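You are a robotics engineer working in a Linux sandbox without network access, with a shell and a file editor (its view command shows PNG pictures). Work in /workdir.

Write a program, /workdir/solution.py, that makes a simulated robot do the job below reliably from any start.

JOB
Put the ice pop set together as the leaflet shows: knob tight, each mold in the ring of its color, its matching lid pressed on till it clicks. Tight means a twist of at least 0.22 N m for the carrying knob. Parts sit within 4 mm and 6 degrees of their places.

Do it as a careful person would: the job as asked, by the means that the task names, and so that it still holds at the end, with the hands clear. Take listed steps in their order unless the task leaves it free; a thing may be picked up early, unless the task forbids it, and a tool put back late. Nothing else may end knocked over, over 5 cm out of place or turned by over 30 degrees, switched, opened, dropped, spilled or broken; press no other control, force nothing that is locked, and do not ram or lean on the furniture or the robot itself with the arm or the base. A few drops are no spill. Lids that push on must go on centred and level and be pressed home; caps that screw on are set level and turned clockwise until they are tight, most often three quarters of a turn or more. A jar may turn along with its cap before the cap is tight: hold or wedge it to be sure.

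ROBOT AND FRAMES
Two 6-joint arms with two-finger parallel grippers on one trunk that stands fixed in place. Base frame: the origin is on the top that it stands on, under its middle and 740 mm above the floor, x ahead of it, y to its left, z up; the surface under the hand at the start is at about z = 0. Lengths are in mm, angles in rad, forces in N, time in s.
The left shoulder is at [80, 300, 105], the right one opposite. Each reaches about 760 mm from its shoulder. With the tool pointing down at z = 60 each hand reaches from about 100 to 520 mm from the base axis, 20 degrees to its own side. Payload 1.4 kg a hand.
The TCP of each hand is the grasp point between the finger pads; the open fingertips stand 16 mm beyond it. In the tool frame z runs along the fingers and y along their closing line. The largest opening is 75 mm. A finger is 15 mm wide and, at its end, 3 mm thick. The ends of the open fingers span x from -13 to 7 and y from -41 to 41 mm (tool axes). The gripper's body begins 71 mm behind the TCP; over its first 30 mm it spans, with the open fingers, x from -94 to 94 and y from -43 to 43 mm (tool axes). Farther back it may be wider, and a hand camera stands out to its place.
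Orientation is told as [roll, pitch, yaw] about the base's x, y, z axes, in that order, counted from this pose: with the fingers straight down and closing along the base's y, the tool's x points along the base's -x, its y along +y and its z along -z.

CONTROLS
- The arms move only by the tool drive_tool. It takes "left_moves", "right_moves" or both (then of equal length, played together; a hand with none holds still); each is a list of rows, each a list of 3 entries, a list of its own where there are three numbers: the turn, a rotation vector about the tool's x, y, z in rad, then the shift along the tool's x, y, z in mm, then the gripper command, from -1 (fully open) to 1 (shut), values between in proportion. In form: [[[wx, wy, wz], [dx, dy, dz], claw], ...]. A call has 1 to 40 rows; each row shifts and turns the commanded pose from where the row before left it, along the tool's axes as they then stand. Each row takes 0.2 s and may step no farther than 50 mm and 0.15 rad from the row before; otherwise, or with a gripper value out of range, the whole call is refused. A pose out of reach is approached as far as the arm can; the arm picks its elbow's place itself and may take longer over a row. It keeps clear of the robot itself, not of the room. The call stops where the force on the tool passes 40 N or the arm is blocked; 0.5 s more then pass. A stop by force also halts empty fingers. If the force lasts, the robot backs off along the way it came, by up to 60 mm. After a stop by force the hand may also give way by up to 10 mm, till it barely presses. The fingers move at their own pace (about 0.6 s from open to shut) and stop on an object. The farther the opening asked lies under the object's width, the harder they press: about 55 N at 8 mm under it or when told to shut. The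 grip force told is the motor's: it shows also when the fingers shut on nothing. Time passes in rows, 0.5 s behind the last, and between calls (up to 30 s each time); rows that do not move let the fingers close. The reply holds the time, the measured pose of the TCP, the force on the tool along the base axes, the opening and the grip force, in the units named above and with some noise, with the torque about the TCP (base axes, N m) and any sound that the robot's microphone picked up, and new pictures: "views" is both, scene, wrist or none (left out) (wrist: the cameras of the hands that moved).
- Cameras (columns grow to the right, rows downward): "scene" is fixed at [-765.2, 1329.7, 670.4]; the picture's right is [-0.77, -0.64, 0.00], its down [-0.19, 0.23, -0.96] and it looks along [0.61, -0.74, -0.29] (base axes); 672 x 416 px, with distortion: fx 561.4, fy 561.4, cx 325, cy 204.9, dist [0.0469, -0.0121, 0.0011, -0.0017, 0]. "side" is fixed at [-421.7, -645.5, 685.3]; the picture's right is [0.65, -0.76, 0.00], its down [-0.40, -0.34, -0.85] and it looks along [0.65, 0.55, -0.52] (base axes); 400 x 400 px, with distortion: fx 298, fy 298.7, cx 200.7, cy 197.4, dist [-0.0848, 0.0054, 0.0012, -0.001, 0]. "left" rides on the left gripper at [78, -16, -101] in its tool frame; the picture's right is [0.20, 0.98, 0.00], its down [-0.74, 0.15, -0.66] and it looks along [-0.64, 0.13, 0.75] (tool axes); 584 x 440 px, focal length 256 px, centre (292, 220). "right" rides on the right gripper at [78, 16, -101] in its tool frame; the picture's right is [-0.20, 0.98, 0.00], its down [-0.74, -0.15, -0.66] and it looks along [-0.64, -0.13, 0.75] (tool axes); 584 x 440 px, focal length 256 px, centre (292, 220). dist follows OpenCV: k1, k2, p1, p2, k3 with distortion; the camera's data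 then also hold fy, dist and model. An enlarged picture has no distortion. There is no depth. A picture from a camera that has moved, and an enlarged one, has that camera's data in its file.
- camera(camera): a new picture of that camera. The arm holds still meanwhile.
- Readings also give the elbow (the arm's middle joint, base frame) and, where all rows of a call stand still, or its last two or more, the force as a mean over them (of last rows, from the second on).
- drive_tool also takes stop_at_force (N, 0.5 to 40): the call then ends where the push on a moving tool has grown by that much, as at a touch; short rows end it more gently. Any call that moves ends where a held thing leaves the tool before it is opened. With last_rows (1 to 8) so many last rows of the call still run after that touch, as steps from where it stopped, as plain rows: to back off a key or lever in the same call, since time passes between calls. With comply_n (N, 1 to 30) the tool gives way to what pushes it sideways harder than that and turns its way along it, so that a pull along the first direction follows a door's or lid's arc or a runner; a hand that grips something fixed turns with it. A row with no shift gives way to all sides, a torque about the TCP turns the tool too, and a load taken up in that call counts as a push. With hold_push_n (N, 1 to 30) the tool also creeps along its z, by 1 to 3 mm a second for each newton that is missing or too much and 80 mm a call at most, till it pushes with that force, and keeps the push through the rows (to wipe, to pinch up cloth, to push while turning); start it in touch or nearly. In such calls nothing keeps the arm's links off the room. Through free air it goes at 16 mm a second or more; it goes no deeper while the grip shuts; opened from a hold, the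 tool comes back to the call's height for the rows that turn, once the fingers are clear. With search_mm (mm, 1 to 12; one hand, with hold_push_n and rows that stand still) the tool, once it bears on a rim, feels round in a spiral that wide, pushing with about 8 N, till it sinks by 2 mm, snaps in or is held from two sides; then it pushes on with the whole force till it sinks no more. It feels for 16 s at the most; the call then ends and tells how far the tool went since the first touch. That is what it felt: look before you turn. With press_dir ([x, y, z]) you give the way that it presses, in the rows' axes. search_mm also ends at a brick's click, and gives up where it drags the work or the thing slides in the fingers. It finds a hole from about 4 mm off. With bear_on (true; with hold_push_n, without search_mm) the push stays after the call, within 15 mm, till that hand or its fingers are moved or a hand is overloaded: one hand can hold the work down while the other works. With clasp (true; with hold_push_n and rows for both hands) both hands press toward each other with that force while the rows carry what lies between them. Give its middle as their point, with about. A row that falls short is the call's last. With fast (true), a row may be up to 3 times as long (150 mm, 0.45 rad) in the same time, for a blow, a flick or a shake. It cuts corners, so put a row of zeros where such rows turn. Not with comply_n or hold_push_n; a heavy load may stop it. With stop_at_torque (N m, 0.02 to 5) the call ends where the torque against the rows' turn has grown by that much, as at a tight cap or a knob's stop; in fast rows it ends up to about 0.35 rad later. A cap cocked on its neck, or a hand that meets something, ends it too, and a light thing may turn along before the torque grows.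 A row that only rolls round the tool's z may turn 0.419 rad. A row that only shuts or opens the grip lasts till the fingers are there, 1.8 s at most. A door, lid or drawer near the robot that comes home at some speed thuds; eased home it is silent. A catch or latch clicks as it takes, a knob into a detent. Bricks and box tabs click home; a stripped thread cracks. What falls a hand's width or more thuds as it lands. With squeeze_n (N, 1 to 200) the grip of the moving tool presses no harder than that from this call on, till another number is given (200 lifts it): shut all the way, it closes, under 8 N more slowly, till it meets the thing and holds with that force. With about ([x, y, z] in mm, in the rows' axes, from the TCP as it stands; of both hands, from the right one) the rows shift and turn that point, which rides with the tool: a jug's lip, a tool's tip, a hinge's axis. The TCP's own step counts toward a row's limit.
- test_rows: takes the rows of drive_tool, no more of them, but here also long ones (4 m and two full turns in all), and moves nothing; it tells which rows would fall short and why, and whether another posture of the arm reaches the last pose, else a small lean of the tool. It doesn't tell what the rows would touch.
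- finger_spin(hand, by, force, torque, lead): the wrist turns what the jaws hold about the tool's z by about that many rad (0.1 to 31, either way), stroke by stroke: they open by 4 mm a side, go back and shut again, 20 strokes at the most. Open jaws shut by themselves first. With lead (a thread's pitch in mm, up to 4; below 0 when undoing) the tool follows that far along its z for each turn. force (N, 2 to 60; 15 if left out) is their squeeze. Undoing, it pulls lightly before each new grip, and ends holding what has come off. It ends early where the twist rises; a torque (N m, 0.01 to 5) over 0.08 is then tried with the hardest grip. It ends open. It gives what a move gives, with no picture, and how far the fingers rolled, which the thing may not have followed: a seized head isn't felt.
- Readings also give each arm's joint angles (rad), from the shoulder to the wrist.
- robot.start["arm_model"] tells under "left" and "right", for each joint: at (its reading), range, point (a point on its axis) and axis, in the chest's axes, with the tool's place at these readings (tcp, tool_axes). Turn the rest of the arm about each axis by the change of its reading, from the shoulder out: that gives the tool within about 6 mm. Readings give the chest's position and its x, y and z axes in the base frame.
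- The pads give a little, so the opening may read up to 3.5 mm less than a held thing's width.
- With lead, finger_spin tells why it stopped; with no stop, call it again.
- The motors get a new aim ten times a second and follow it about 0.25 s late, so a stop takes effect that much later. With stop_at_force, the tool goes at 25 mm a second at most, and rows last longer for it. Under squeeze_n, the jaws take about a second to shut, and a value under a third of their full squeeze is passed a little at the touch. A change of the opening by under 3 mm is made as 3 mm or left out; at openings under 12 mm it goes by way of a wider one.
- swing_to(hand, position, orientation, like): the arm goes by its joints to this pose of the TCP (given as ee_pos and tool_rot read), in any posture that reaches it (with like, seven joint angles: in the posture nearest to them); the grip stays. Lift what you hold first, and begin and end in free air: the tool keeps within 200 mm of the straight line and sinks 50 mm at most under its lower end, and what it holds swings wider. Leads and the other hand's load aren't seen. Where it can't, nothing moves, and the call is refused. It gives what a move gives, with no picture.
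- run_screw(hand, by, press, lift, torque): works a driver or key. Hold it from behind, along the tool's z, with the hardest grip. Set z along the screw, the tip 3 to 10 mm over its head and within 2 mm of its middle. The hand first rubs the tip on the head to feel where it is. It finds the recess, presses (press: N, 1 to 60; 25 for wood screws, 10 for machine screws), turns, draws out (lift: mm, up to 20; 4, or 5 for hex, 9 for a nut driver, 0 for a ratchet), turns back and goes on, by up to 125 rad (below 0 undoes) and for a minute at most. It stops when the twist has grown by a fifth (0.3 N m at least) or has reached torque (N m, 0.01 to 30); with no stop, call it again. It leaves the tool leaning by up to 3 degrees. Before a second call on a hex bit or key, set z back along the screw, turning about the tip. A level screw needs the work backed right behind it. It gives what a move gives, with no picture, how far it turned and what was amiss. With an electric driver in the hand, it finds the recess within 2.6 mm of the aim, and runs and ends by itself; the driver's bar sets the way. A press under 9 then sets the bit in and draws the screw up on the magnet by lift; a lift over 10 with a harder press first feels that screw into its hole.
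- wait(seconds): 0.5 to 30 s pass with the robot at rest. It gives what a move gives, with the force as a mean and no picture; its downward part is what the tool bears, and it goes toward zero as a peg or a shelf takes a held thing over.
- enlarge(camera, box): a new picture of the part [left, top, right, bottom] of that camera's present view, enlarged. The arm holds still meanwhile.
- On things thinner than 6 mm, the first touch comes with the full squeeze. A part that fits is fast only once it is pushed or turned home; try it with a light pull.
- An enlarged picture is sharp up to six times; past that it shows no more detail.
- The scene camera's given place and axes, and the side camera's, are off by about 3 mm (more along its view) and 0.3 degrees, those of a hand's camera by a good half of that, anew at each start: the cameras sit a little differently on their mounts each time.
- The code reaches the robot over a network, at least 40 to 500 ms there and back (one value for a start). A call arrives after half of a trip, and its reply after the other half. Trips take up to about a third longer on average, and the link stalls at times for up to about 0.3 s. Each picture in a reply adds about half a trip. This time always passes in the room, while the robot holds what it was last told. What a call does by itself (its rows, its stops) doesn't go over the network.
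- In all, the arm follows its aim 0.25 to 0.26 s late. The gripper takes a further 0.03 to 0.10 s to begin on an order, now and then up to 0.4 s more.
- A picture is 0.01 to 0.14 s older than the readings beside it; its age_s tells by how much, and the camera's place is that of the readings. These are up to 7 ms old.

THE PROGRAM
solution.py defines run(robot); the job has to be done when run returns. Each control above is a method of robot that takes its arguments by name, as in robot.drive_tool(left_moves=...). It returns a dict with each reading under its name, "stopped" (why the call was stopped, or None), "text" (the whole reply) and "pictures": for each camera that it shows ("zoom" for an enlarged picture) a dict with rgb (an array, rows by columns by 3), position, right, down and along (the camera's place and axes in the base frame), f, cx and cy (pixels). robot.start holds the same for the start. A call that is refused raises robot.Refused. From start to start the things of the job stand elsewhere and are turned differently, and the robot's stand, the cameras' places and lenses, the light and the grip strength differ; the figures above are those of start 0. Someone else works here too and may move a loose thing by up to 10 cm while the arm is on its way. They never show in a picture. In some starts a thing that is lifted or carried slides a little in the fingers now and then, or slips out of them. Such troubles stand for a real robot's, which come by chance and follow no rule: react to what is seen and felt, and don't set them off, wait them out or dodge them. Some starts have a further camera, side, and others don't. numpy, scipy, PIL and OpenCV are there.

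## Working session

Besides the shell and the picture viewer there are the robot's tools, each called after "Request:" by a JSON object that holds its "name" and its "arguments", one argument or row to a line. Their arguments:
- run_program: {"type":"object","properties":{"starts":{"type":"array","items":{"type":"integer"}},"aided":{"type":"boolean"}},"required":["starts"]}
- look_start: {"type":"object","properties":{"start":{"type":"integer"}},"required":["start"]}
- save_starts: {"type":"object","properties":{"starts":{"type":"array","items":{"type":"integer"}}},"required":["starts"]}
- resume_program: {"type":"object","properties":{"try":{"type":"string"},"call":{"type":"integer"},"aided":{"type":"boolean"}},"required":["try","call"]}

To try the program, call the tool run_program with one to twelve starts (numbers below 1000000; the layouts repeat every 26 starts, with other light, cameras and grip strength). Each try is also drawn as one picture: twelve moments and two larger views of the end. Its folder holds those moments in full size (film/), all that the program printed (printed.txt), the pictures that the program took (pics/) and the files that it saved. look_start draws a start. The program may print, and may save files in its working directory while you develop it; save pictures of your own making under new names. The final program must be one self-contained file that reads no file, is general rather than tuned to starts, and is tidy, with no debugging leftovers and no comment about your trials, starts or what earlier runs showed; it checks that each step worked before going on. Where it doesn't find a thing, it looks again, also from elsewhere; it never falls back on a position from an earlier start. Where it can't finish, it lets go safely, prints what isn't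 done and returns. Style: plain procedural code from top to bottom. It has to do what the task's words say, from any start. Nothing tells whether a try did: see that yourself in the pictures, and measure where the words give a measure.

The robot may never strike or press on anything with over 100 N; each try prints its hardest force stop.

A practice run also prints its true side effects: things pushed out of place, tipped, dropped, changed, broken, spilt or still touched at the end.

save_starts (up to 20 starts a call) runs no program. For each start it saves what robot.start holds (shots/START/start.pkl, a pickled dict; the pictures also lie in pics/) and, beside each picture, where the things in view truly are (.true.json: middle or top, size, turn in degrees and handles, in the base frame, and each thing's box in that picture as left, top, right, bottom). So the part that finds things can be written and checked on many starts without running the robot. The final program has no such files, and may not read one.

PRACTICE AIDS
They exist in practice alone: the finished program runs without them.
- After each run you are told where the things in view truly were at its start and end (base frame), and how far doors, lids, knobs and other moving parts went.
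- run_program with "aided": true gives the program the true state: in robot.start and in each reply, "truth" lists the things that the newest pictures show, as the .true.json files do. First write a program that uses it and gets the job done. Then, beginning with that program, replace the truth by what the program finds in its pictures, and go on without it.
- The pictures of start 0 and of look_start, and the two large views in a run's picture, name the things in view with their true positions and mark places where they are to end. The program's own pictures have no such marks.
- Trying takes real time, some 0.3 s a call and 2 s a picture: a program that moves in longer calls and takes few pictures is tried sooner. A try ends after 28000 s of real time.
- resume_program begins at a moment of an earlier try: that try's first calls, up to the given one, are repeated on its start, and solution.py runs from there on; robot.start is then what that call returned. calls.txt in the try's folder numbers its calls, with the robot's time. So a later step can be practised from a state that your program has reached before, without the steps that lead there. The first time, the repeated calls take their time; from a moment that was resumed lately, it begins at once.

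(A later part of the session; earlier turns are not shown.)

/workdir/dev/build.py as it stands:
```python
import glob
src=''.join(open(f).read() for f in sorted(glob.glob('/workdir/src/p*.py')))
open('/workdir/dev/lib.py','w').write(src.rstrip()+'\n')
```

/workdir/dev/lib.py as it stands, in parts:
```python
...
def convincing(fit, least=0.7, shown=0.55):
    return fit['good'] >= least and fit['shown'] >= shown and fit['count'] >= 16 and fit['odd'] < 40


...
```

```bash
cd /workdir && cat src/p5_planning.py
```

```text
# ---------------------------------------------------------------- room to move

AMPLE = 25.0  # more clearance than this makes no difference


def gripper_balls(hand, opening):
    """Balls (x, y, z, r) that fill the gripper, in tool axes."""
    balls = []
    for z in (14.5, 9, 2, -6, -15, -25, -36, -48, -60):
        x0, x1, thick = (np.interp(-z, -FINGER[:, 0], FINGER[:, k]) for k in (1, 2, 3))
        count = int((x1 - x0 - thick) / max(7, 0.7 * thick)) + 2
        balls += [(x, side * (opening + thick) / 2, z, thick / 2) for side in (1, -1)
                  for x in np.linspace(x0 + thick / 2, x1 - thick / 2, count)]
    balls += [(x, y, -81, 19) for x in (-80, -57, -34, -11) for y in (-28, 0, 28)]
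    balls += [(-44, 0, z, 33) for z in (-110, -140, -170)]
    camera = apply(arms[hand]['mount'], [(0, 0, -14)])[0]
    stalk = np.linspace(camera, (-15, 0, camera[2]), 6)[1:]
    return np.vstack([balls, np.r_[camera, 22], np.c_[stalk, np.full(5, 9)]])


def part_balls(kind):
    """Balls that fill a part, in its own axes."""
    balls = []
    for r, z0, z1 in DRUMS[kind]:
        size = min(r, (z1 - z0) / 2)
        for z in np.linspace(z0 + size, z1 - size, int((z1 - z0 - size) / max(size, 8)) + 1):
            for ring in np.arange(r - size, -1, -22):
                balls += [(*point, size) for point in circle(ring, z, int(ring / 2.2) + 1)]
    return np.array(balls)


def link_balls(frames):
    """Middles and radii of balls that fill the forearm and the wrist."""
    elbow, wrist = frames[..., 2, None, :3, 3], frames[..., 3, None, :3, 3]
    forearm = elbow + np.linspace(0, 1, 6)[:, None] * (wrist - elbow)
    return np.concatenate([forearm, apply(frames[..., 4, :, :], [(50, 0, 0)])], -2), np.full(7, 42.0)


def robot_balls(hand):
    """Balls that fill what the arm must keep off of the robot: the pole, the feet and the other arm."""
    other = HANDS[1 - HANDS.index(hand)]
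    frames = true_frames(other, arms[other]['stays'])
    links, sizes = link_balls(frames)
    gripper = gripper_balls(other, 40)
    gripper = gripper[(gripper[:, 3] > 6) | (gripper[:, 2] > 14)]
    pole = [(0, 0, 10, 52), (0, 0, 55, 42)] + [(-0.38 * z, 0, 70 + z, 26) for z in range(20, 500, 25)]
    feet = [(*arm['foot'][:2, 3], z, 48) for arm in arms.values() for z in (15, 60, 105)]
    upper = np.linspace(frames[1, :3, 3], frames[2, :3, 3], 6)
    return np.vstack([pole, feet, np.c_[links, sizes], np.c_[upper, np.full(6, 42)],
                      np.c_[apply(frames[6], gripper[:, :3]), gripper[:, 3]]])


def distance_to(kind, points):
    """Distance from a thing to points given in its own axes; negative inside."""
    if kind in BOXES:
        beyond = np.maximum(BOXES[kind][0] - points, points - BOXES[kind][1])
        return np.linalg.norm(np.maximum(beyond, 0), axis=-1) + np.minimum(beyond.max(-1), 0)
    radial, z, distances = np.hypot(points[..., 0], points[..., 1]), points[..., 2], []
    for r, z0, z1 in DRUMS[kind]:
        out, over = radial - r, np.maximum(z0 - z, z - z1)
        distances.append(np.hypot(np.maximum(out, 0), np.maximum(over, 0)) + np.minimum(np.maximum(out, over), 0))
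    return np.min(distances, axis=0)


def room_round(points, sizes, names):
    """Distance from each ball to the nearest of the named things, up to AMPLE."""
    room = np.full(points.shape[:-1], AMPLE)
    sizes = np.broadcast_to(sizes, room.shape)
    for name in names:
        span = hull_points(name)
        middle, half = (span.max(0) + span.min(0)) / 2, np.ptp(span, axis=0) / 2 + AMPLE
        near = np.abs(points[..., 1] - middle[1]) < half[1] + sizes
        near[near] = (np.abs(points[near] - middle) < half + sizes[near, None]).all(-1)
        local = apply(inverse(things[name]['pose']), points[near])
        room[near] = np.minimum(room[near], distance_to(things[name]['kind'], local) - sizes[near])
    return room


def clearance(hand, q, opening, ignore=(), load=None):
    """For each posture, the least distance to things, robot and walls, and the height over the table.

    A load is the name of a part and its pose in the tool's axes.
    """
    frames = true_frames(hand, q)
    balls = gripper_balls(hand, opening)
    if load:
        part = part_balls(things[load[0]]['kind'])
        balls = np.vstack([balls, np.c_[apply(load[1], part[:, :3]), part[:, 3]]])
    links, sizes = link_balls(frames)
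    points = np.concatenate([apply(frames[:, 6], balls[:, :3]), links], 1)
    sizes = np.r_[balls[:, 3], sizes]
    room = room_round(points, sizes, known(*ignore))
    low, high = world['bounds']
    inside = np.minimum(np.minimum(points[..., 1] - low[1], high[1] - points[..., 1]), high[0] - points[..., 0])
    room = np.minimum(room, inside - sizes).min(1)

    coarse = (sizes > 8) | (np.arange(len(sizes)) % 4 == 0)
    some, fixed = points[:, coarse], robot_balls(hand)
    square = (some ** 2).sum(-1)[..., None] + (fixed[:, :3] ** 2).sum(-1) - 2 * some @ fixed[:, :3].T
    apart = (np.sqrt(np.abs(square)) - fixed[:, 3]).min(-1) - sizes[coarse]
    room = np.minimum(room, apart.min(1) - 6)
    for k in (1, 2):  # the hand against its own upper arm and the first part of its forearm
        start = frames[:, k, None, :3, 3]
        link = (frames[:, k + 1, None, :3, 3] - start) * (1.0 if k == 1 else 0.6)
        offset = points[:, :len(balls)] - start
        share = np.clip((offset * link).sum(-1) / (link ** 2).sum(-1), 0, 1)
        apart = np.linalg.norm(offset - share[..., None] * link, axis=-1) - balls[:, 3] - 42
        room = np.minimum(room, apart.min(1))
    return room, (points[..., 2] - sizes).min(1)


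# ---------------------------------------------------------------- ways through the air

CRUISE = 115.0  # over any loose thing, seen or not


def posture(yaw, lean, pitch, roll=0.0):
    """Joint angles with the hand held high, pitched outward by the given angle."""
    return np.array([yaw, lean, np.pi - 1.48 - pitch - lean, 1.48, 0.0, roll])


def load_of(hand):
    name = arms[hand]['holds']
    return (name, things[name]['held']) if name else None


def find_way(hand, goal, opening):
    """Postures that lead clear of everything from the present one to the goal."""
    start, load = arms[hand]['q'], load_of(hand)
    ends = np.array([start, goal])

    def measure(q):
        return clearance(hand, q, opening, load[:1] if load else (), load)

    end_room, end_height = measure(ends)
    end_points = true_tool(hand, ends)[:, :3, 3]

    def length(a, b):
        return np.sqrt((((a - b) * (400, 400, 350, 220, 200, 130)) ** 2).sum(-1))

    def free(a, b, margin, cruise):
        q = np.linspace(a, b, int(length(a, b) / 14) + 3)
        room, height = measure(q)
        away = true_tool(hand, q)[:, None, :3, 3] - end_points
        need = np.minimum((end_room + 0.2 * np.linalg.norm(away, axis=-1)).min(1) - 3, margin)
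        floor = np.minimum((end_height + np.linalg.norm(away[..., :2], axis=-1)).min(1) - 8, cruise)
        return (room >= need).all() and (height >= floor).all()

    def raised(q, count):
        """The posture itself, then others above and nearer than it."""
        up = random.uniform(0.1, 0.6, (count, 1))
        step = up * ((-1, 0, 0) + random.uniform((0, -0.7, -0.7), (0.5, 1.0, 0.7), (count, 3)))
        more = np.c_[q[0] + random.normal(0, 0.06, count), q[1:4] + step, q[4:] * random.uniform(0, 1.5, (count, 1)).clip(0, 1)]
        return np.vstack([q, np.clip(more, LOWER + 0.05, UPPER - 0.05), posture(q[0], -0.2, 0.5), posture(q[0], -0.5, 0.5)])

    random = np.random.default_rng(0)
    for margin, cruise, count in ((18, CRUISE, 0), (18, CRUISE, 14), (10, CRUISE, 25), (5, 40, 40)):
        if count == 0:
            if free(start, goal, margin, cruise):
                return [goal]
            continue
        outs = [q for q in raised(start, count) if free(start, q, margin, cruise)]
        ins = [q for q in raised(goal, count) if free(q, goal, margin, cruise)]
        ways = [[a, b] for a in outs for b in ins]
        ways.sort(key=lambda way: length(start, way[0]) + length(*way) + length(way[1], goal))
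        for a, b in ways[:15] + ways[15::max(1, len(ways) // 25)]:
            if free(a, b, margin, cruise):
                return [q for q in (a, b) if length(q, start) > 1 and length(q, goal) > 1] + [goal]
    raise Trouble(f'the {hand} arm finds no clear way')


# ---------------------------------------------------------------- grips and routes

# For each kind: the width that is gripped, the height of the grip on its axis,
# the height that the fingertips must keep above, and the squeeze (N).
GRIPS = {'carrier': (38, 0, 7.5, 30), 'knob': (27.4, 47, 0, 30), 'mold': (39, 78, 0, 14), 'lid': (15.5, 79, 63.5, 30)}
PAD = np.array([-3.0, 0.0, 6.5])  # the point between the pads that a part's axis passes through
PLAY = 20.0  # how much wider than a part the fingers open
HOVER = 66.0
SIDES = turn('z', np.radians(np.arange(0, 360, 15)))
NEVER = 1e3


def grips_of(kind):
    """Tool poses in a part's axes that close across it, leaning more or less, and how awkward each is."""
    width, height, floor, _ = GRIPS[kind]
    lean = np.radians(np.arange(-120, 121, 7.5))
    height = np.maximum(height, floor + 9.5 * np.cos(lean) + np.maximum(10 * np.sin(lean), -5 * np.sin(lean)))
    grips = shift(0, 0, height) @ turn('y', -lean) @ DOWN @ shift(-PAD)
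    balls = gripper_balls('left', width + 6)
    clear = (distance_to(kind, apply(grips, balls[:, :3])) - balls[:, 3]).min(1) > 1.5
    return grips[clear], 0.3 * np.abs(lean[clear] - 0.3)


def station_costs(hand, name, places, grips, high=HOVER, spare=0.02, room=1.2):
    """How awkward it is to take or leave a part at each place with each grip, from straight above."""
    kind = things[name]['kind']
    tools = (places[:, None] @ grips).reshape(-1, 4, 4)
    index = np.flatnonzero((tools[:, 2, 2] < -0.2) & (np.abs(tools[:, 2, 1]) < 0.55))
    cost = 2 * tools[index, 2, 1] ** 2
    spares, rooms = np.ones(len(index)), np.full(len(index), AMPLE)
    for lift, check in ((high, False), (0, True), (0.2 * high, True), (0.5 * high, True), (high, True)):
        raised = shift(0, 0, lift) @ tools[index]
        q = joints_for(hand, raised)
        spares = np.minimum(spares, slack(q))
        keep = spares > spare
        if check and keep.any():
            opening = WIDE if lift == high else GRIPS[kind][0] + PLAY
            around, height = clearance(hand, q[keep], opening, [name])
            balls = gripper_balls(hand, opening)
            local = apply(inverse(places)[index[keep] // len(grips)] @ raised[keep], balls[:, :3])
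            own = (distance_to(kind, local) - balls[:, 3]).min(1)
            rooms[keep] = np.min([rooms[keep], around, 3 * height, 10 * own], axis=0)
            keep &= rooms > room
        if lift == 0:
            cost = cost + 0.15 * (q[:, 4] ** 2 + 0.5 * q[:, 5] ** 2) + 0.4 * np.maximum(q[:, 1] - 0.5, 0)
        index, cost, spares, rooms = index[keep], cost[keep], spares[keep], rooms[keep]
    costs = np.full(len(tools), NEVER)
    costs[index] = (cost + np.interp(rooms, (0, 3, 8, 15, AMPLE), (4.5, 1.4, 0.6, 0.15, 0))
                    + np.interp(spares, (0, 0.06, 0.18), (3, 0.7, 0)))
    return costs.reshape(len(places), len(grips))


def whim(name, shape):
    """Random costs that grow with the troubles that a part has given, so that other ways get tried."""
    troubles = things[name]['troubles']
    return np.random.default_rng(troubles).uniform(0, 0.4 * troubles, shape)


def spare_places(name):
    """Resting poses on free spots of the table where a part can be set down and taken anew."""
    kind = things[name]['kind']
    size = 90 if kind == 'carrier' else 22 if kind == 'mold' else 45
    low, high = world['bounds']
    spots = np.column_stack(grid(np.arange(100 + size, 520, 20), np.arange(low[1] + 130, high[1] - 130, 20), [12]))
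    room = np.min([distance_to(things[other]['kind'], apply(inverse(things[other]['pose']), spots))
                   for other in known(name)] + [np.linalg.norm(spots[:, None] - robot_balls('left')[:28, :3], axis=-1).min(1) - 55], 0)
    worth = np.where(room > size + 10, np.minimum(room - size, 70) - 0.1 * np.abs(spots[:, 1]), -np.inf)
    rests = [rest_pose(0, 0, 0)] if kind != 'lid' else []
    if kind in ('lid', 'knob'):
        height, tilt, _ = RESTS[kind][0]
        rests += [turn('z', yaw) @ shift(-GRIPS[kind][1] * 0.6, 0, 0) @ rest_pose(height, tilt, 0)
                  for yaw in np.radians(np.arange(0, 360, 30))]
    places = []
    while worth.max() > -np.inf and len(places) < 10 * len(rests):
        spot = spots[worth.argmax()]
        places += [shift(spot[0], spot[1], 0) @ rest for rest in rests]
        worth[np.linalg.norm(spots - spot, axis=1) < 75] = -np.inf
    return np.array(places).reshape(-1, 4, 4)


def plan_route(name):
    """The best first leg of a part's way to its place: the hand, its grip and where to leave the part.

    The last is None if the part can go straight to the stand.
    """
    kind = things[name]['kind']
    leans, awkward = grips_of(kind)
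    grips = (SIDES @ leans[:, None]).reshape(-1, 4, 4)

    def costs_at(places):
        costs = [station_costs(hand, name, places, grips) for hand in HANDS]
        costs = np.stack(costs, 1).reshape(len(places), 2, len(leans), len(SIDES))
        return costs + whim(name, costs.shape[:-1] + (1,))

    take, leave = costs_at(np.array([things[name]['pose'], goal_of(name)]))
    if kind == 'carrier':  # it fits only every sixth of a turn
        leave = np.stack([leave[..., k % 4::4].min(-1) for k in range(len(SIDES))], -1)
    else:
        leave = leave.min(-1, keepdims=True)
    leave = leave + (awkward + np.where(leans[:, 2, 2] > -0.55, NEVER, 0))[:, None]
    total, via = take + leave, None
    if total.min() > 2.0:
        places = spare_places(name)
        rest = costs_at(places).min(-1)
        onward = (rest + leave.min(-1)).min((1, 2), initial=NEVER)
        farther = (rest + (rest + onward[:, None, None]).min(0, initial=NEVER)).min((1, 2), initial=NEVER)
        drop = rest + np.minimum(onward, farther + 2)[:, None, None] + 1.5
        detour = take + drop.min(0, initial=NEVER)[..., None]
        if detour.min() < total.min():
            total, via = detour, places[drop.argmin(0)]
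    if total.min() >= NEVER:
        raise Trouble(f'no hand can take the {name} to its place')
    k, lean, side = np.unravel_index(total.argmin(), total.shape)
    return HANDS[k], SIDES[side] @ leans[lean], None if via is None else via[k, lean]
```

```bash
cd /workdir && cat src/p6_handling.py
```

```text
# ---------------------------------------------------------------- looking round

# Postures (yaw, lean, pitch, roll) of the left arm for looking; the right arm's are their mirror images.
FIRST_LOOKS = [(0, -0.25, 0.13, 1.3), (0, 0.05, 0.38, 0.6), (0, -0.25, 0.13, 0), (-0.45, 0.05, 0.38, 0),
               (-0.75, -0.25, 0.13, 0), (-1.35, -0.25, 0.13, 0)]


def look_posture(hand, yaw, lean, pitch, roll):
    side = 1 if hand == 'left' else -1
    return posture(side * yaw, lean, pitch, side * roll)


def travel(hand, goal, opening=WIDE):
    """Go through the air to a posture, with the other arm out of the way; an empty hand opens as told."""
    arm, other = arms[hand], HANDS[1 - HANDS.index(hand)]
    if np.abs(arms[other]['q'] - arms[other]['stays']).max() > 0.1 and goal is not PARKED:
        travel(other, PARKED, 0)
    if arm['adrift']:
        resync(hand)
    widest = arm['opening'] if arm['holds'] else max(opening, arm['opening'])
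    way = find_way(hand, goal, widest)
    if not arm['holds'] and opening > arm['opening']:
        arm['claw'] = 1 - 2 * opening / WIDE
    follow(hand, path_through(hand, way))
    if not arm['holds'] and opening < widest - 3:
        set_grip(hand, opening)


def study(view, names):
    """Check the named things in a view and look for those that are missing."""
    forget_remainder(view['hand'], view['q'])
    view['pose'] = camera_pose(view['hand'], view['q'])
    for name in [name for name in names if things[name]['votes']]:
        there = bool(confirm_stand(view)) if name == 'stand' and on_stand()[1:] else confirm(view, name)
        things[name]['votes'] += {True: 1, False: -1, None: 0}[there]
        if not things[name]['votes']:
            lose(name)
    for name in [name for name in names if not things[name]['votes']]:
        things[name]['votes'] = int(discover(view, name))


def find_table(views):
    """Walls may stand at the table's edges: long lines, beyond all things, where the tint changes."""
    lines = np.arange(-100, 1000, 5.0), np.arange(-1100, 1100, 5.0)
    points, tints = np.column_stack(grid(*lines, [0])), []
    for view in views:
        uv, depth = project(view, points)
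        tint = np.log((view['image'][..., 0] + 8) / (view['image'][..., 2] + 8))
        tint = cv2.remap(cv2.blur(tint, (3, 3)), uv.reshape(len(lines[0]), -1, 2).astype(np.float32), None, 1)
        tints.append(np.where(in_sight(view, uv, depth).reshape(tint.shape), tint, np.nan))
    spanned = np.vstack([hull_points(name)[:, :2] for name in known()] + [world['bounds'] * 0.9])
    for axis, way in ((0, 1), (1, 1), (1, -1)):
        across = np.moveaxis(tints, axis + 1, 0)
        rise = np.clip(across[4:] - across[:-4], -0.15, 0.15)
        strength = np.abs(np.nansum(rise, (1, 2))) / (np.isfinite(rise).sum((1, 2)) + 100)
        out, last = way * lines[axis][2:-2], (way * spanned[:, axis]).max()
        strength[(out < last) | (out > last + 450)] = 0
        edges = out[strength > max(0.7 * strength.max(), 0.02)]
        world['bounds'][int(way > 0), axis] = way * (edges.min() + 5 if len(edges) else last + 55)


def survey():
    """Raise the arms and look the table over; both arms keep within their own width of its middle."""
    for hand, arm in arms.items():
        slide(hand, shift(0, 0, 20) @ true_tool(hand))
        follow(hand, path_through(hand, [posture(arm['q'][0], 0.05, 0.5), PARKED]))
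        resync(hand)
    views = []
    for hand, arm in arms.items():
        arm['claw'] = 1.0
        for look in FIRST_LOOKS:
            follow(hand, path_through(hand, [look_posture(hand, *look)]))
            views.append(photograph(hand))
        follow(hand, path_through(hand, [PARKED]))
    for view in views:
        study(view, ['stand', 'holder'])
    for view in views:
        study(view, list(things))
    doubtful = [name for name, thing in things.items() if thing['votes'] < 3]
    for view in views:
        study(view, doubtful)
    find_table(views)
    for name in things:
        look_for(name, views)


def coverage(view, spots):
    """How well a view shows each of these spots, from 0 to 1."""
    rays = view['pose'][:3, 3] - spots
    seen = np.all([in_sight(view, *project(view, spots + aside)) for aside in circle(30, 0, 4)], 0)
    steep, near = 2.5 * unit(rays)[:, 2] - 0.9, 2.5 - np.linalg.norm(rays, axis=1) / 250
    return seen * np.clip(steep, 0, 1) * np.clip(near, 0, 1)


def viewpoints():
    """What either camera would see from each of many clear postures."""
    yaws, reaches, rolls = grid(np.arange(-2.1, 2.2, 0.35), range(3), (-1.3, -0.6, 0, 0.6, 1.3))
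    leans = ((-0.45, 0.05), (-0.15, 0.2), (0.2, 0.5))
    postures = np.array([posture(yaw, *leans[k], roll) for yaw, k, roll in zip(yaws, reaches, rolls)])
    views = []
    for hand in HANDS:
        room, height = clearance(hand, postures, 0)
        lens = world['robot'].start['pictures'][hand]
        views += [view_from(hand, q, 0, lens) for q in postures[(room > 18) & (height > CRUISE)]]
    return views


def look_for(name, earlier=()):
    """Look from one side after another, first where the thing was last, till two pictures show it."""
    thing, (low, high) = things[name], world['bounds']
    if thing['votes'] >= 2:
        return
    spots = np.column_stack(grid(np.arange(low[0], high[0] - 60, 25), np.arange(low[1] + 30, high[1] - 20, 25), [30]))
    looks = viewpoints()
    shows = np.array([coverage(view, spots) for view in looks])
    unseen, tried = np.ones(len(spots)), 0
    for view in earlier:
        unseen *= 1 - 0.9 * coverage(view, spots)
    for _ in range(18):
        last, weight = thing['pose'][:3, 3] if thing['votes'] else thing['last'], unseen
        if last is not None:
            away = np.linalg.norm((spots - last)[:, :2], axis=1)
            weight = np.exp(-away / 30) if thing['votes'] else unseen * (1 + 100 * (away < 130))
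        best = (shows @ weight).argmax()
        unseen = unseen * (1 - 0.9 * shows[best])
        shows[best] = 0
        travel(looks[best]['hand'], looks[best]['q'], 0)
        tried = tried + 1 if thing['votes'] else 0
        study(photograph(looks[best]['hand']), [name])
        if thing['votes'] >= 2:
            return
        if thing['votes'] and tried >= 3:
            lose(name)


def measure_held(hand, view, doubt=0.15):
    """See how a part lies in the fingers: as before, or else slid or swung. True if it is seen there."""
    name, tool = arms[hand]['holds'], true_tool(hand)
    thing, axes, best = things[name], tool[:3, :3], None
    slips = [(0, 0), (-9, 0), (9, 0), (0, 0.25), (0, -0.25), (-18, 0), (0, 0.5), (0, -0.5)]
    for size, least, shown, (slid, swung) in [(doubt, 0.62, 0.15, (0, 0))] + [(1, 0.68, 0.25, slip) for slip in slips]:
        start = tool @ shift(PAD) @ turn('y', swung) @ shift(-PAD) @ thing['held'] @ shift(0, 0, slid)
        play = np.c_[np.r_[axes, np.zeros((3, 3))], twists(axes.T, tool[:3, 3], start[:3, 3])]
        play = play * (4, 2, 4, 0.04, 0.12, 0.04) * size
        fit = fit_outline(view, name, start, play @ play.T)
        if convincing(fit, least, shown) and (best is None or fit['good'] > best['good'] + 0.08):
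            best = fit
        if best and best['good'] > 0.82:
            break
    if best:
        thing['held'] = inverse(tool) @ best['pose']
        carry_along(hand)
    return best is not None


def glance(hand):
    """Take a picture and bring the things near the hand up to date. Gives the names of those seen."""
    view, held = photograph(hand), arms[hand]['holds']
    seen = [held] if held and measure_held(hand, view) else []
    seen += confirm_stand(view)
    for name in known(held, 'leaflet', *on_stand()):
        middle = hull_points(name).mean(0)
        there = confirm(view, name) if np.linalg.norm(middle - view['pose'][:3, 3]) < 350 else None
        if there:
            things[name]['votes'] += 1
            seen.append(name)
        elif there is False:
            lose(name)
            things[name]['votes'] = int(discover(view, name, middle[:2] - 130, middle[:2] + 130))
    carry_along(hand)
    return seen


# ---------------------------------------------------------------- taking and leaving parts

def tool_for(name, place, lift=0.0):
    """The tool's pose that has the held part this high over a place."""
    return shift(0, 0, lift) @ place @ inverse(things[name]['held'])


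def gripping(hand, name):
    return -7 < arms[hand]['opening'] - GRIPS[things[name]['kind']][0] < 4


def doubt(name):
    """Have a thing looked at again before anything more is done with it."""
    things[name]['votes'] = min(things[name]['votes'], 1)


def reach_round(hand, name, grip, lift=HOVER):
    """Look at a part from over it and go straight down round it with open fingers."""
    thing = things[name]
    travel(hand, joints_for(hand, shift(0, 0, lift) @ thing['pose'] @ grip))
    if not thing['placed']:
        loosen([name], 2, 0.04)
    if not {name, 'stand' if thing['placed'] else name} & set(glance(hand)):
        doubt('stand' if thing['placed'] else name)
        raise Trouble(f'the {name} isn\'t where it was')
    if station_costs(hand, name, thing['pose'][None], grip[None], lift, spare=0, room=0.5)[0, 0] >= NEVER:
        raise Trouble(f'there is no room to take the {name} in this way')
    target = thing['pose'] @ grip
    arms[hand]['claw'] = 1 - 2 * (GRIPS[thing['kind']][0] + PLAY) / WIDE
    slide(hand, shift(0, 0, lift - 5) @ target, 15)
    slide(hand, shift(0, 0, 3) @ target, 50)
    settle(hand, target, 1.5, 3)


def pick_up(hand, name, grip):
    thing = things[name]
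    reach_round(hand, name, grip)
    set_grip(hand, 0, squeeze_n=GRIPS[thing['kind']][3])
    thing.update(handled=True, placed=False)
    if not gripping(hand, name):
        set_grip(hand, GRIPS[thing['kind']][0] + PLAY)
        doubt(name)
        raise Trouble(f'the fingers missed the {name}')
    held = inverse(true_tool(hand)) @ thing['pose']
    held[1, 3] -= apply(held, [grip[2, 3] * UP])[0, 1]  # the fingers centre it
    assume(name, thing['pose'], np.zeros(6))
    arms[hand]['holds'], thing['held'] = name, held
    slide(hand, shift(0, 0, HOVER) @ true_tool(hand), 70)
    if not (gripping(hand, name) and measure_held(hand, photograph(hand, hull_points(name)), 1)):
        raise Trouble(f'the {name} isn\'t seen in the fingers')


def rise(hand, lift=HOVER):
    """Go straight up, as far as the arm's reach allows."""
    poses = shift(0, 0, np.linspace(0, lift, 12)) @ true_tool(hand)
    within = np.cumprod(slack(joints_for(hand, poses[1:])) > 0).sum()
    if within:
        slide(hand, poses[within], 70)


def easiest(hand, name, places, lift=HOVER):
    """Of several places, the number of that which the held part gets to most easily."""
    costs = station_costs(hand, name, places, inverse(things[name]['held'])[None], lift, spare=0, room=0.5)
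    if costs.min(initial=NEVER) >= NEVER:
        raise Trouble(f'the {name} lies so in the fingers that it can\'t be put there')
    return costs.argmin()


def let_go(hand):
    """Stop pushing, open the fingers a little, go straight up and see where the part has come to rest."""
    arm = arms[hand]
    name, arm['holds'] = arm['holds'], None
    assume(name, things[name]['pose'], np.array([2.5, 2.5, 2.5, 0.04, 0.04, 0.04]))
    doubt(name)
    command(hand, [arm['q']])
    set_grip(hand, GRIPS[things[name]['kind']][0] + PLAY)
    rise(hand)
    glance(hand)


def set_down(hand, name, places):
    """Leave the held part on the table, at one of these places."""
    places = (places[:, None] @ SIDES).reshape(-1, 4, 4)
    place = places[easiest(hand, name, places)]
    travel(hand, joints_for(hand, tool_for(name, place, HOVER)))
    glance(hand)
    easiest(hand, name, place[None])
    if room_round(hull_points(name, place), 0, known(name)).min() < 3:
        raise Trouble(f'the spot for the {name} is no longer free')
    slide(hand, tool_for(name, place, 8), 50)
    slide(hand, tool_for(name, place, -2), 15)
    let_go(hand)


def put_aside(hand, name):
    """Leave the held part on a free spot: resting if it can be, else just as it hangs."""
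    places = spare_places(name)
    try:
        return set_down(hand, name, places)
    except Trouble:
        if arms[hand]['adrift']:
            raise
    hanging = shift(-hull_points(name).mean(0)) @ things[name]['pose']
    hanging[2, 3] -= hull_points(name, hanging)[:, 2].min() - 2
    places = (shift(places[:, :3, 3] * (1, 1, 0))[:, None] @ SIDES @ hanging).reshape(-1, 4, 4)
    set_down(hand, name, places[None, easiest(hand, name, places)])


def recover():
    """After a trouble: draw the hands back and empty them."""
    for hand, arm in arms.items():
        name = arm['holds']
        if arm['adrift']:
            resync(hand)
        if name and not gripping(hand, name):
            arm['holds'] = None
            lose(name)
        if not arm['holds'] and arm['claw'] == 1 and arm['opening'] > 4:
            set_grip(hand, min(arm['opening'] + PLAY, WIDE))
        room, height = clearance(hand, arm['q'][None], arm['opening'], load=load_of(hand), ignore=[arm['holds']])
        if room[0] < 15 or height[0] < 40:
            rise(hand)
        if arm['holds']:
            measure_held(hand, photograph(hand), 1)
            put_aside(hand, name)
```

```bash
cd /workdir && cat src/p7_job.py; cat dev/harness.py
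```

```text
# ---------------------------------------------------------------- fitting parts

# For each kind, heights over its place: to look from, to aim from, to steer for, and to count as on.
STAGES = {'carrier': (50, 20, -8, 3.5), 'knob': (40, 21, 1, 11), 'mold': (HOVER, 14, -6, 4),
          'lid': (HOVER, 13, 0, 7)}
# How far a part that is on may lie off its place: along x, y and z, and tilted about x and y.
SEAT_PLAY = {'carrier': (0.4, 0.4, 0.3, 0.004, 0.004), 'knob': (0.5, 0.5, 10, 0.02, 0.02),
             'mold': (0.9, 0.9, 0.3, 0.004, 0.004), 'lid': (1, 1, 3, 0.02, 0.02)}
TIGHT = 0.42  # N m, as read: well over what is asked, with room for the joints' friction
TIPS = np.array([7.0, 0.0, 16.0])  # the fingertips' edge that is lowest when the tool leans outward


def off_place(name):
    """How far a part is beside and above its place, and how much it is tilted."""
    pose, goal = things[name]['pose'], goal_of(name)
    middle = [(0, 0, 0 if name == 'carrier' else LID_SHOULDER)]
    miss = (apply(pose, middle) - apply(goal, middle))[0]
    return np.hypot(*miss[:2]), miss[2], angle_between(pose[:3, 2], goal[:3, 2])


def is_on(name):
    """Whether a part sits on its place, if not yet fast."""
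    beside, above, tilt = off_place(name)
    return beside < 6 and above < STAGES[things[name]['kind']][3] and tilt < 0.09


def bearing_down(hand, q, point, force):
    """How far the joints' commands must lie beyond a posture to press straight down at a point."""
    frames = true_frames(hand, q)
    levers = np.cross(joint_axes(frames), point - frames[..., :6, :3, 3])[..., 2]
    return -1e-3 * force * levers / STIFFNESS


def lower_onto_place(hand, name):
    """Bring the held part over its place and lower it in stages, aiming anew at each."""
    kind = things[name]['kind']
    high, low, end, _ = STAGES[kind]
    turns = SIDES[::4] if kind == 'carrier' else SIDES
    turned = turns[easiest(hand, name, goal_of(name) @ turns, high)]

    def aim(lift):
        return tool_for(name, goal_of(name) @ turned, lift)

    def centre(lift, within):
        mouth = apply(things[name]['held'], [(0, 0, 50 if kind == 'lid' else 0)])[0]
        settle(hand, aim(lift), within, 5, mouth)

    travel(hand, joints_for(hand, aim(high)))
    if 'stand' not in glance(hand):
        doubt('stand')
        raise Trouble('the stand isn\'t where it was')
    easiest(hand, name, (goal_of(name) @ turned)[None], high - 10)
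    centre(high - 5, 2.0)
    for _ in range(3):
        slide(hand, aim(low), 40)
        glance(hand)
        centre(low, 0.9)
        slide(hand, aim(end), 15)
        glance(hand)
        if is_on(name):
            return
    raise Trouble(f'the {name} doesn\'t go onto its place')


def press_lid(name):
    """Press on a lid with a fingertip on each side of its handle, harder and harder till it clicks."""
    lid, leans = things[name], np.radians(np.arange(7.5, 46, 7.5))
    grips = (SIDES @ (shift(0, 0, LID_TOP + 4) @ turn('y', -leans) @ DOWN @ shift(-TIPS))[:, None]).reshape(-1, 4, 4)
    costs = []
    for hand in HANDS:
        yielding = bearing_down(hand, joints_for(hand, lid['pose'] @ grips), lid['pose'][:3, 3], 40)
        costs.append(station_costs(hand, name, lid['pose'][None], grips, 48)[0] + 6 * np.linalg.norm(yielding, axis=1))
    costs = np.array(costs) + whim(name, (2, len(grips))) / 2
    if costs.min() >= NEVER:
        raise Trouble(f'no hand can press on the {name}')
    k, best = np.unravel_index(costs.argmin(), costs.shape)
    hand = HANDS[k]
    reach_round(hand, name, grips[best], 48)
    set_grip(hand, 22)
    above = true_tool(hand)
    slide(hand, shift(0, 0, -5) @ lid['pose'] @ grips[best], 15)
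    touching, tips = arms[hand]['command'], apply(above, [TIPS])[0]
    for force in range(5, 41, 5):
        pressing = touching + bearing_down(hand, touching, tips, force)
        if command(hand, [pressing] * 2)['stopped'] or lid['clicked']:
            break
    if arms[hand]['adrift']:
        resync(hand)
    else:
        command(hand, between(pressing, touching, 4))
    slide(hand, above, 30)
    set_grip(hand, GRIPS['lid'][0] + PLAY)
    rise(hand, 48)
    assume(name, lid['pose'], np.array([1.5, 1.5, 2.5, 0.03, 0.03, 0.03]))
    glance(hand)
    if not lid['clicked']:
        lid.update(placed=False, votes=1)
        raise Trouble(f'the {name} hasn\'t clicked')


def knob_strokes():
    """The hand, and its grips along the longest clockwise stroke that it can make on the knob."""
    knob, best = things['knob']['pose'], (0, None, None)
    leans = [grip for grip in grips_of('knob')[0] if 0.2 < grip[0, 2] < 0.55 and grip[2, 2] < 0]
    for hand in HANDS:
        facing = azimuth(knob[:3, 3] - foot(hand)[:3, 3]) - azimuth(knob[:3, 0])
        for grip in leans:
            grips = turn('z', facing + np.arange(15, -16, -1) * 0.1) @ grip
            fine = station_costs(hand, 'knob', knob[None], grips, 10, spare=0.1, room=3)[0] < NEVER
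            fine[:] = [fine[min(k, 15):max(k, 15) + 1].all() for k in range(31)]
            worth = fine.sum() - 10 * grip[0, 2]
            if fine.sum() > 8 and worth > best[0]:
                best = worth, hand, grips[fine]
    if best[1] is None:
        raise Trouble('no hand can turn the knob')
    return best[1:]


def tighten_knob():
    """Screw the knob down stroke by stroke, bearing on it so that the stand doesn't turn along."""
    hand, grips = knob_strokes()
    arm, knob, width = arms[hand], things['knob'], GRIPS['knob'][0]
    stroke, middle = np.arange(len(grips)) * -0.1, len(grips) // 2

    def postures(angles):
        level = aligned(knob['pose'], UP)
        level[:2, 3] = goal_of('knob')[:2, 3]
        return joints_for(hand, level @ turn('z', angles) @ grips[0])

    def pressed(angles, force):
        q = postures(angles)
        return with_lead(hand, q) + bearing_down(hand, q, knob['pose'][:3, 3], force)

    reach_round(hand, 'knob', grips[middle], 32)
    at, snug, tight = stroke[middle], False, False
    for _ in range(int(60 / -stroke[-1]) + 4):
        follow(hand, postures(np.linspace(at, 0, int(-at / 0.14) + 2)))
        assume('knob', knob['pose'], np.array([1.5, 1.5, 1.5, 0.02, 0.02, 0.001]))
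        if 'knob' in glance(hand) and not is_on('knob'):
            break
        settle(hand, true_tool(hand, postures(0.0)), 1.2, 2)
        set_grip(hand, 0, squeeze_n=36)
        if not gripping(hand, 'knob'):
            break
        if snug:  # go on in small steps and read the twist after each
            for step in pressed(np.arange(0, -0.7, -0.035), 20):
                stopped = command(hand, [step])['stopped']
                tight = not stopped and arm['twist'] > TIGHT
                if tight or stopped:
                    break
            snug = False
        else:
            steps = pressed(stroke, 14)
            command(hand, steps[:2])
            snug = bool(command(hand, steps[2:], stop_at_torque=0.15)['stopped']) or arm['twist'] > 0.22
        angles = np.arange(0, stroke[-1] - 0.1, -0.02)
        at = angles[np.abs(postures(angles) - arm['q']).max(1).argmin()]
        if not arm['adrift']:
            command(hand, between(arm['command'], postures(at), 2))
        set_grip(hand, width + 14)
        if arm['adrift']:
            resync(hand)
        if tight:
            break
    set_grip(hand, width + PLAY)
    rise(hand, 40)
    assume('knob', knob['pose'], np.array([1.5, 1.5, 2.5, 0.02, 0.02, 0.001]))
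    loosen(on_stand(), 3, 0.1)
    if 'stand' not in glance(hand):
        doubt('stand')
    if not tight or off_place('knob')[1] > 2.5:
        knob.update(placed=False, votes=1)
        raise Trouble('the knob isn\'t tight')


# ---------------------------------------------------------------- the job

STEPS = [['carrier'], ['knob']] + [[f'{color} {kind}' for color in colors]
                                   for kind in ('mold', 'lid') for colors in (COLORS[:3], COLORS[3:])]


def undone():
    """The parts still to be fitted, step by step."""
    steps = [[name for name in step if not things[name]['fast']] for step in STEPS]
    return [step for step in steps if step]


def advance(name):
    """Do the next thing that a part needs: find it, carry it one leg of its way, or make it fast."""
    thing, world['part'] = things[name], name
    for needed in ('stand', name):
        look_for(needed)
        if not things[needed]['votes']:
            raise Trouble(f'the {needed} is nowhere to be seen')
    if thing['placed'] or is_on(name):
        tie(name, base_of(name), goal_of(name), SEAT_PLAY[thing['kind']])
        thing['placed'] = True
        if thing['kind'] == 'knob':
            tighten_knob()
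        if thing['kind'] == 'lid':
            press_lid(name)
        thing['fast'] = True
        return
    hand, grip, via = plan_route(name)
    thing['clicked'] = False
    pick_up(hand, name, grip)
    if via is None:
        lower_onto_place(hand, name)
        let_go(hand)
    else:
        set_down(hand, name, via[None])


def clear_up():
    """Get the hands free and clear after a trouble, even if that brings new ones."""
    for _ in range(4):
        try:
            return recover()
        except Trouble as trouble:
            print(f'{trouble}; drawing back')
    for hand, arm in arms.items():
        if arm['holds']:
            name, arm['holds'] = arm['holds'], None
            set_grip(hand, WIDE)
            lose(name)


def run(robot):
    wake_up(robot)
    survey()
    for _ in range(120):
        if not undone():
            break
        name = min(undone()[0], key=lambda name: things[name]['troubles'])
        if things[name]['troubles'] >= 8:
            break
        try:
            advance(name)
        except Trouble as trouble:
            print(f'{name}: {trouble}')
            things[name]['troubles'] += 1
            clear_up()
    for hand in HANDS:
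        travel(hand, PARKED, 0)
    print('not done: ' + ', '.join(sum(undone(), [])) if undone() else 'the set is put together')
"""development only: logs, checkpoints"""
import sys,pickle,time,os;sys.path.insert(0,'/workdir/dev')
import lib
from dv import *
LOG=[];VIEWS=[]
class Spy:
    def __init__(s,robot,n=0): s.r=robot;s.start=robot.start;s.Refused=robot.Refused;s.n=n;s.clock=0;s.last=None
    def __getattr__(s,k):
        f=getattr(s.r,k)
        def call(**a):
            s.n+=1;r=f(**a);s.clock=r.get('clock',s.clock)
            if 'clock' in r: s.last=r
            LOG.append((s.n,k,a,{x:v for x,v in r.items() if x!='pictures'},{h:dict(command=arms[h]['command'],lead=arms[h]['lead'].copy()) for h in arms}))
            ex=[l for l in r.get('text','').split('\n') if l and not re.match(r'(left|right)[_ ]|clock|chest|picture|stops so far|stopped in',l)]
            if r.get('stopped') or (ex and k not in('camera','enlarge')): say('   #',k,(r.get('stopped') or '')[:110],[e[:150] for e in ex])
            return r
        return call
def state(): return pickle.dumps(({k:v for k,v in world.items() if k!='robot'},arms,things))
def checkpoint(tag):
    r=world['robot'];st={k:v for k,v in r.start.items()}
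    pickle.dump((r.n,state(),st),open(f'ck_{tag}.pkl','wb'));say('== checkpoint',tag)
GAINS={}
def gains_for(start):
    keep=state() if arms else None;r=world.get('robot');wake_up(Fake(start));GAINS.update({h:arms[h]['gains'] for h in HANDS});world['robot']=r
    if keep: load(keep)
def load(st):
    w,a,t=pickle.loads(st)
    for h in a: a[h].setdefault('gains',GAINS.get(h))
    world.update(w);arms.clear();arms.update(a);things.clear();things.update(t)
    world.setdefault('part',None)
    for th in things.values():
        th['faces']=faces_of(th['kind'],th['paint'])
        for k,v in dict(last=None,troubles=0,handled=False,clicked=False,fast=False).items(): th.setdefault(k,v)
def restore(robot,f):
    n,st,start=pickle.load(open('/workdir/runs/'+f,'rb'));arms.clear();gains_for(start);VIEWS.clear();load(st);spy=Spy(robot,n);spy.start=start;world['robot']=spy;return spy
_view_of=lib.view_of
def view_of_(hand,p):
    v=_view_of(hand,p);VIEWS.append((getattr(world['robot'],'n',0),hand,p,state()));return v
lib.view_of=view_of_
def dump(): pickle.dump((LOG,VIEWS),open('log.pkl','wb'))
def replay(run,n):
    "state and view of picture call n"
    L,V=pickle.load(open(f'/workdir/runs/{run}/log.pkl','rb'))
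    if not GAINS:
        import glob;gains_for(pickle.load(open(glob.glob(f'/workdir/runs/*_{run.split("_")[1]}/ck_*.pkl')[0],'rb'))[2])
    for k,h,p,st in V:
        if k==n: load(st);return _view_of(h,p)
def rel(name,goal): d=gap(goal,things[name]['pose']);return f'{d[:3]} tilt {np.degrees(angle_between(goal[:3,2],things[name]["pose"][:3,2])):.1f}'
class R: Refused=Exception;start=None
def survey_views(run):
    L,V=pickle.load(open(f'/workdir/runs/{run}/log.pkl','rb'));restore(R(),f'{run}/ck_survey.pkl');vs=[];keep=state()
    for k,h,p,st in V[:12]:
        arms[h]['opening']=0;vs.append(_view_of(h,p))
    load(keep);return vs
def truth_of(s):
    sys.path.insert(0,'/workdir');d=os.getcwd();os.chdir('/workdir')
    from showtruth import truth
    T=truth(s%26);os.chdir(d);return T

def say(*a):
    r=world.get('robot')
    with open('log.txt','a') as f: print(f"{getattr(r,'n',0):4d} {getattr(r,'clock',0):6.0f}",*a,file=f)
def lean_of(G): return round(float(np.degrees(np.arctan2(np.hypot(*G[:2,2]),-G[2,2]))))
def watch():
    "wrap the library's steps with log lines"
    def wrap(name,after,before=None):
        f=getattr(lib,name)
        def g(*a,**k):
            if before: before(*a,**k)
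            r=f(*a,**k)
            if after: after(r,*a,**k)
            return r
        setattr(lib,name,g)
    def at(n): return None if things[n]['pose'] is None else f"{centre(n).round()} tilt {np.degrees(angle_between(things[n]['pose'][:3,2],UP)):.0f} v{things[n]['votes']}"
    wrap('plan_route',lambda r,n:say(n,at(n),r[0],'lean',lean_of(r[1]),'' if r[2] is None else f'via {centre(n,r[2]).round()} tilt {np.degrees(angle_between(r[2][:3,2],UP)):.0f}'))
    wrap('pick_up',lambda r,h,n,G:say('   held',arms[h]['opening'],gap(np.eye(4),things[n]['held']@G)))
    def gl(r,h):
        n=world['part']
        if n and things[n]['pose'] is not None and things['stand']['pose'] is not None and off_place(n)[0]<30: say('     glance',n in r,'stand' in r,np.array(off_place(n)),arms[h]['twist'] if n=='knob' else '')
        elif n and n not in r: say('     glance: no',n,at(n))
    wrap('glance',gl)
    wrap('lose',None,lambda n:world['part'] and say('   lose',n,at(n)))
    wrap('study',lambda r,v,ns:len(ns)==1 and say('   study',ns[0],v['hand'],at(ns[0])))
    wrap('survey',lambda r:(say('survey',world['bounds'].ravel(),{n:t['votes'] for n,t in things.items() if t['votes']<2}),checkpoint('survey')))
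    wrap('advance',lambda r,n:things[n]['fast'] and checkpoint(n.replace(' ','_')))
    wrap('reach_round',lambda r,h,n,G,*a:things[n]['placed'] and say('   round',n,h,'lean',lean_of(G)))
    def pl(r,n):
        k=[l for l in LOG[-16:] if 'snap' in str(l[3].get('heard'))]
        if k: say('   force',[max(l[3][h+'_wrist_force'][2] for h in HANDS) for l in LOG[-16:] if l[0]<=k[0][0] and 'clock' in l[3]][-4:])
    wrap('press_lid',pl)
    def out(*a): say('!!',*a);print(*a)
    lib.print=out
```

```bash
cd /workdir && python - <<'E'
import re
p='src/p6_handling.py';s=open(p).read()
s=s.replace("""        if convincing(fit, least, shown) and (best is None or fit['good'] > best['good'] + 0.08):
            best = fit
""","""        better = best is None or (fit['good'] > best['good'] + 0.08 and fit['count'] > best['count'] + 3)
        if better and convincing(fit, least, shown):
            best = fit
""")
open(p,'w').write(s)
E
python dev/build.py; ls -lt --time-style=full-iso runs | head -12; ls -l --time-style=full-iso runs/023_start4 | head -30; tail -3 runs/023_start4/calls.txt; head -40 runs/023_start4/calls.txt | tail -10
```

```text
total 136
drwxr-xr-x 4 agent agent 4096 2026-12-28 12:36:58.050625186 +0000 023_start4
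drwxr-xr-x 4 agent agent 4096 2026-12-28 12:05:55.266557102 +0000 022_start4
drwxr-xr-x 4 agent agent 4096 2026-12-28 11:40:11.286500671 +0000 021_start12
drwxr-xr-x 4 agent agent 4096 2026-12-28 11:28:15.566474512 +0000 020_start12
drwxr-xr-x 4 agent agent 4096 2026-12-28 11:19:47.638455948 +0000 019_start12
drwxr-xr-x 4 agent agent 4096 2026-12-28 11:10:17.442435108 +0000 018_start12
drwxr-xr-x 4 agent agent 4096 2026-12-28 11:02:37.250418288 +0000 017_start12
drwxr-xr-x 4 agent agent 4096 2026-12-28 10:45:39.558381092 +0000 016_start12
drwxr-xr-x 4 agent agent 4096 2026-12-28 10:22:27.362330209 +0000 015_start12
drwxr-xr-x 4 agent agent 4096 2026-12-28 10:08:03.898298650 +0000 014_start12
drwxr-xr-x 4 agent agent 4096 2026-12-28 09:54:47.914269557 +0000 013_start10
total 96440
-rw-r--r-- 1 agent agent     6798 1970-01-01 00:00:00.000000000 +0000 calls.txt
-rw-r--r-- 1 agent agent  3093315 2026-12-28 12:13:10.706881853 +0000 ck_carrier.pkl
-rw-r--r-- 1 agent agent  3093966 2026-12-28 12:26:28.575514796 +0000 ck_orange_lid.pkl
-rw-r--r-- 1 agent agent  3093805 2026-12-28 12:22:38.912658575 +0000 ck_orange_mold.pkl
-rw-r--r-- 1 agent agent  3094615 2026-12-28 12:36:27.764838862 +0000 ck_purple_lid.pkl
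-rw-r--r-- 1 agent agent  3094454 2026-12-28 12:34:41.032419643 +0000 ck_purple_mold.pkl
-rw-r--r-- 1 agent agent  3093639 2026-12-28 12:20:20.073879651 +0000 ck_red_lid.pkl
-rw-r--r-- 1 agent agent  3093478 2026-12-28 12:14:49.194568593 +0000 ck_red_mold.pkl
-rw-r--r-- 1 agent agent  3094291 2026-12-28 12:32:57.087340219 +0000 ck_yellow_lid.pkl
-rw-r--r-- 1 agent agent  3094129 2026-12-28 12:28:33.345115919 +0000 ck_yellow_mold.pkl
drwxr-xr-x 2 agent agent     4096 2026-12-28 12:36:57.990625184 +0000 film
-rw-r--r-- 1 agent agent  1281825 1970-01-01 00:00:00.000000000 +0000 film.png
-rw-r--r-- 1 agent agent 69566776 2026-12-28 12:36:37.702624442 +0000 log.pkl
-rw-r--r-- 1 agent agent     4498 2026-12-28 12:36:37.670624441 +0000 log.txt
drwxr-xr-x 2 agent agent     4096 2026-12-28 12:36:27.469080409 +0000 pics
-rw-r--r-- 1 agent agent       77 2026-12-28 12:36:37.670624441 +0000 printed.txt
-rw-r--r-- 1 agent agent      447 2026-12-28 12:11:19.600262155 +0000 solution.py
315 523.9 s drive_tool
316 526.0 s drive_tool
317 527.1 s drive_tool
31 48.6 s camera
32 52.8 s drive_tool
33 55.5 s drive_tool
34 55.7 s camera
35 57.2 s drive_tool
36 59.3 s drive_tool
37 60.3 s drive_tool
38 62.4 s drive_tool
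39 64.2 s drive_tool
40 64.6 s enlarge
```

```bash
cd /workdir && cat > solution.py <<'E'
import time
def run(robot):
    def t(tag,f):
        a=time.time();r=f();print(tag,round(time.time()-a,2),r.get('clock'))
    print('begin',time.time())
    z=[[0,0,0],[0,0,0],-1]
    t('wait5',lambda:robot.wait(seconds=5))
    t('wait10',lambda:robot.wait(seconds=10))
    t('row1',lambda:robot.drive_tool(left_moves=[z]))
    t('row1',lambda:robot.drive_tool(left_moves=[z]))
    t('row20',lambda:robot.drive_tool(left_moves=[[[0,0,0],[0,0,-1],-1]]*20))
    t('row20',lambda:robot.drive_tool(left_moves=[[[0,0,0],[0,0,1],-1]]*20))
    t('cam',lambda:robot.camera(camera='left'))
    t('cam',lambda:robot.camera(camera='left'))
    t('zoom',lambda:robot.enlarge(camera='left',box=[200,150,400,300]))
    t('row1+pic',lambda:robot.drive_tool(left_moves=[z],views='wrist'))
    time.sleep(3)
    t('row1 after sleep',lambda:robot.drive_tool(left_moves=[z]))
    print('end',time.time())
E
```

```text
(no output)
```

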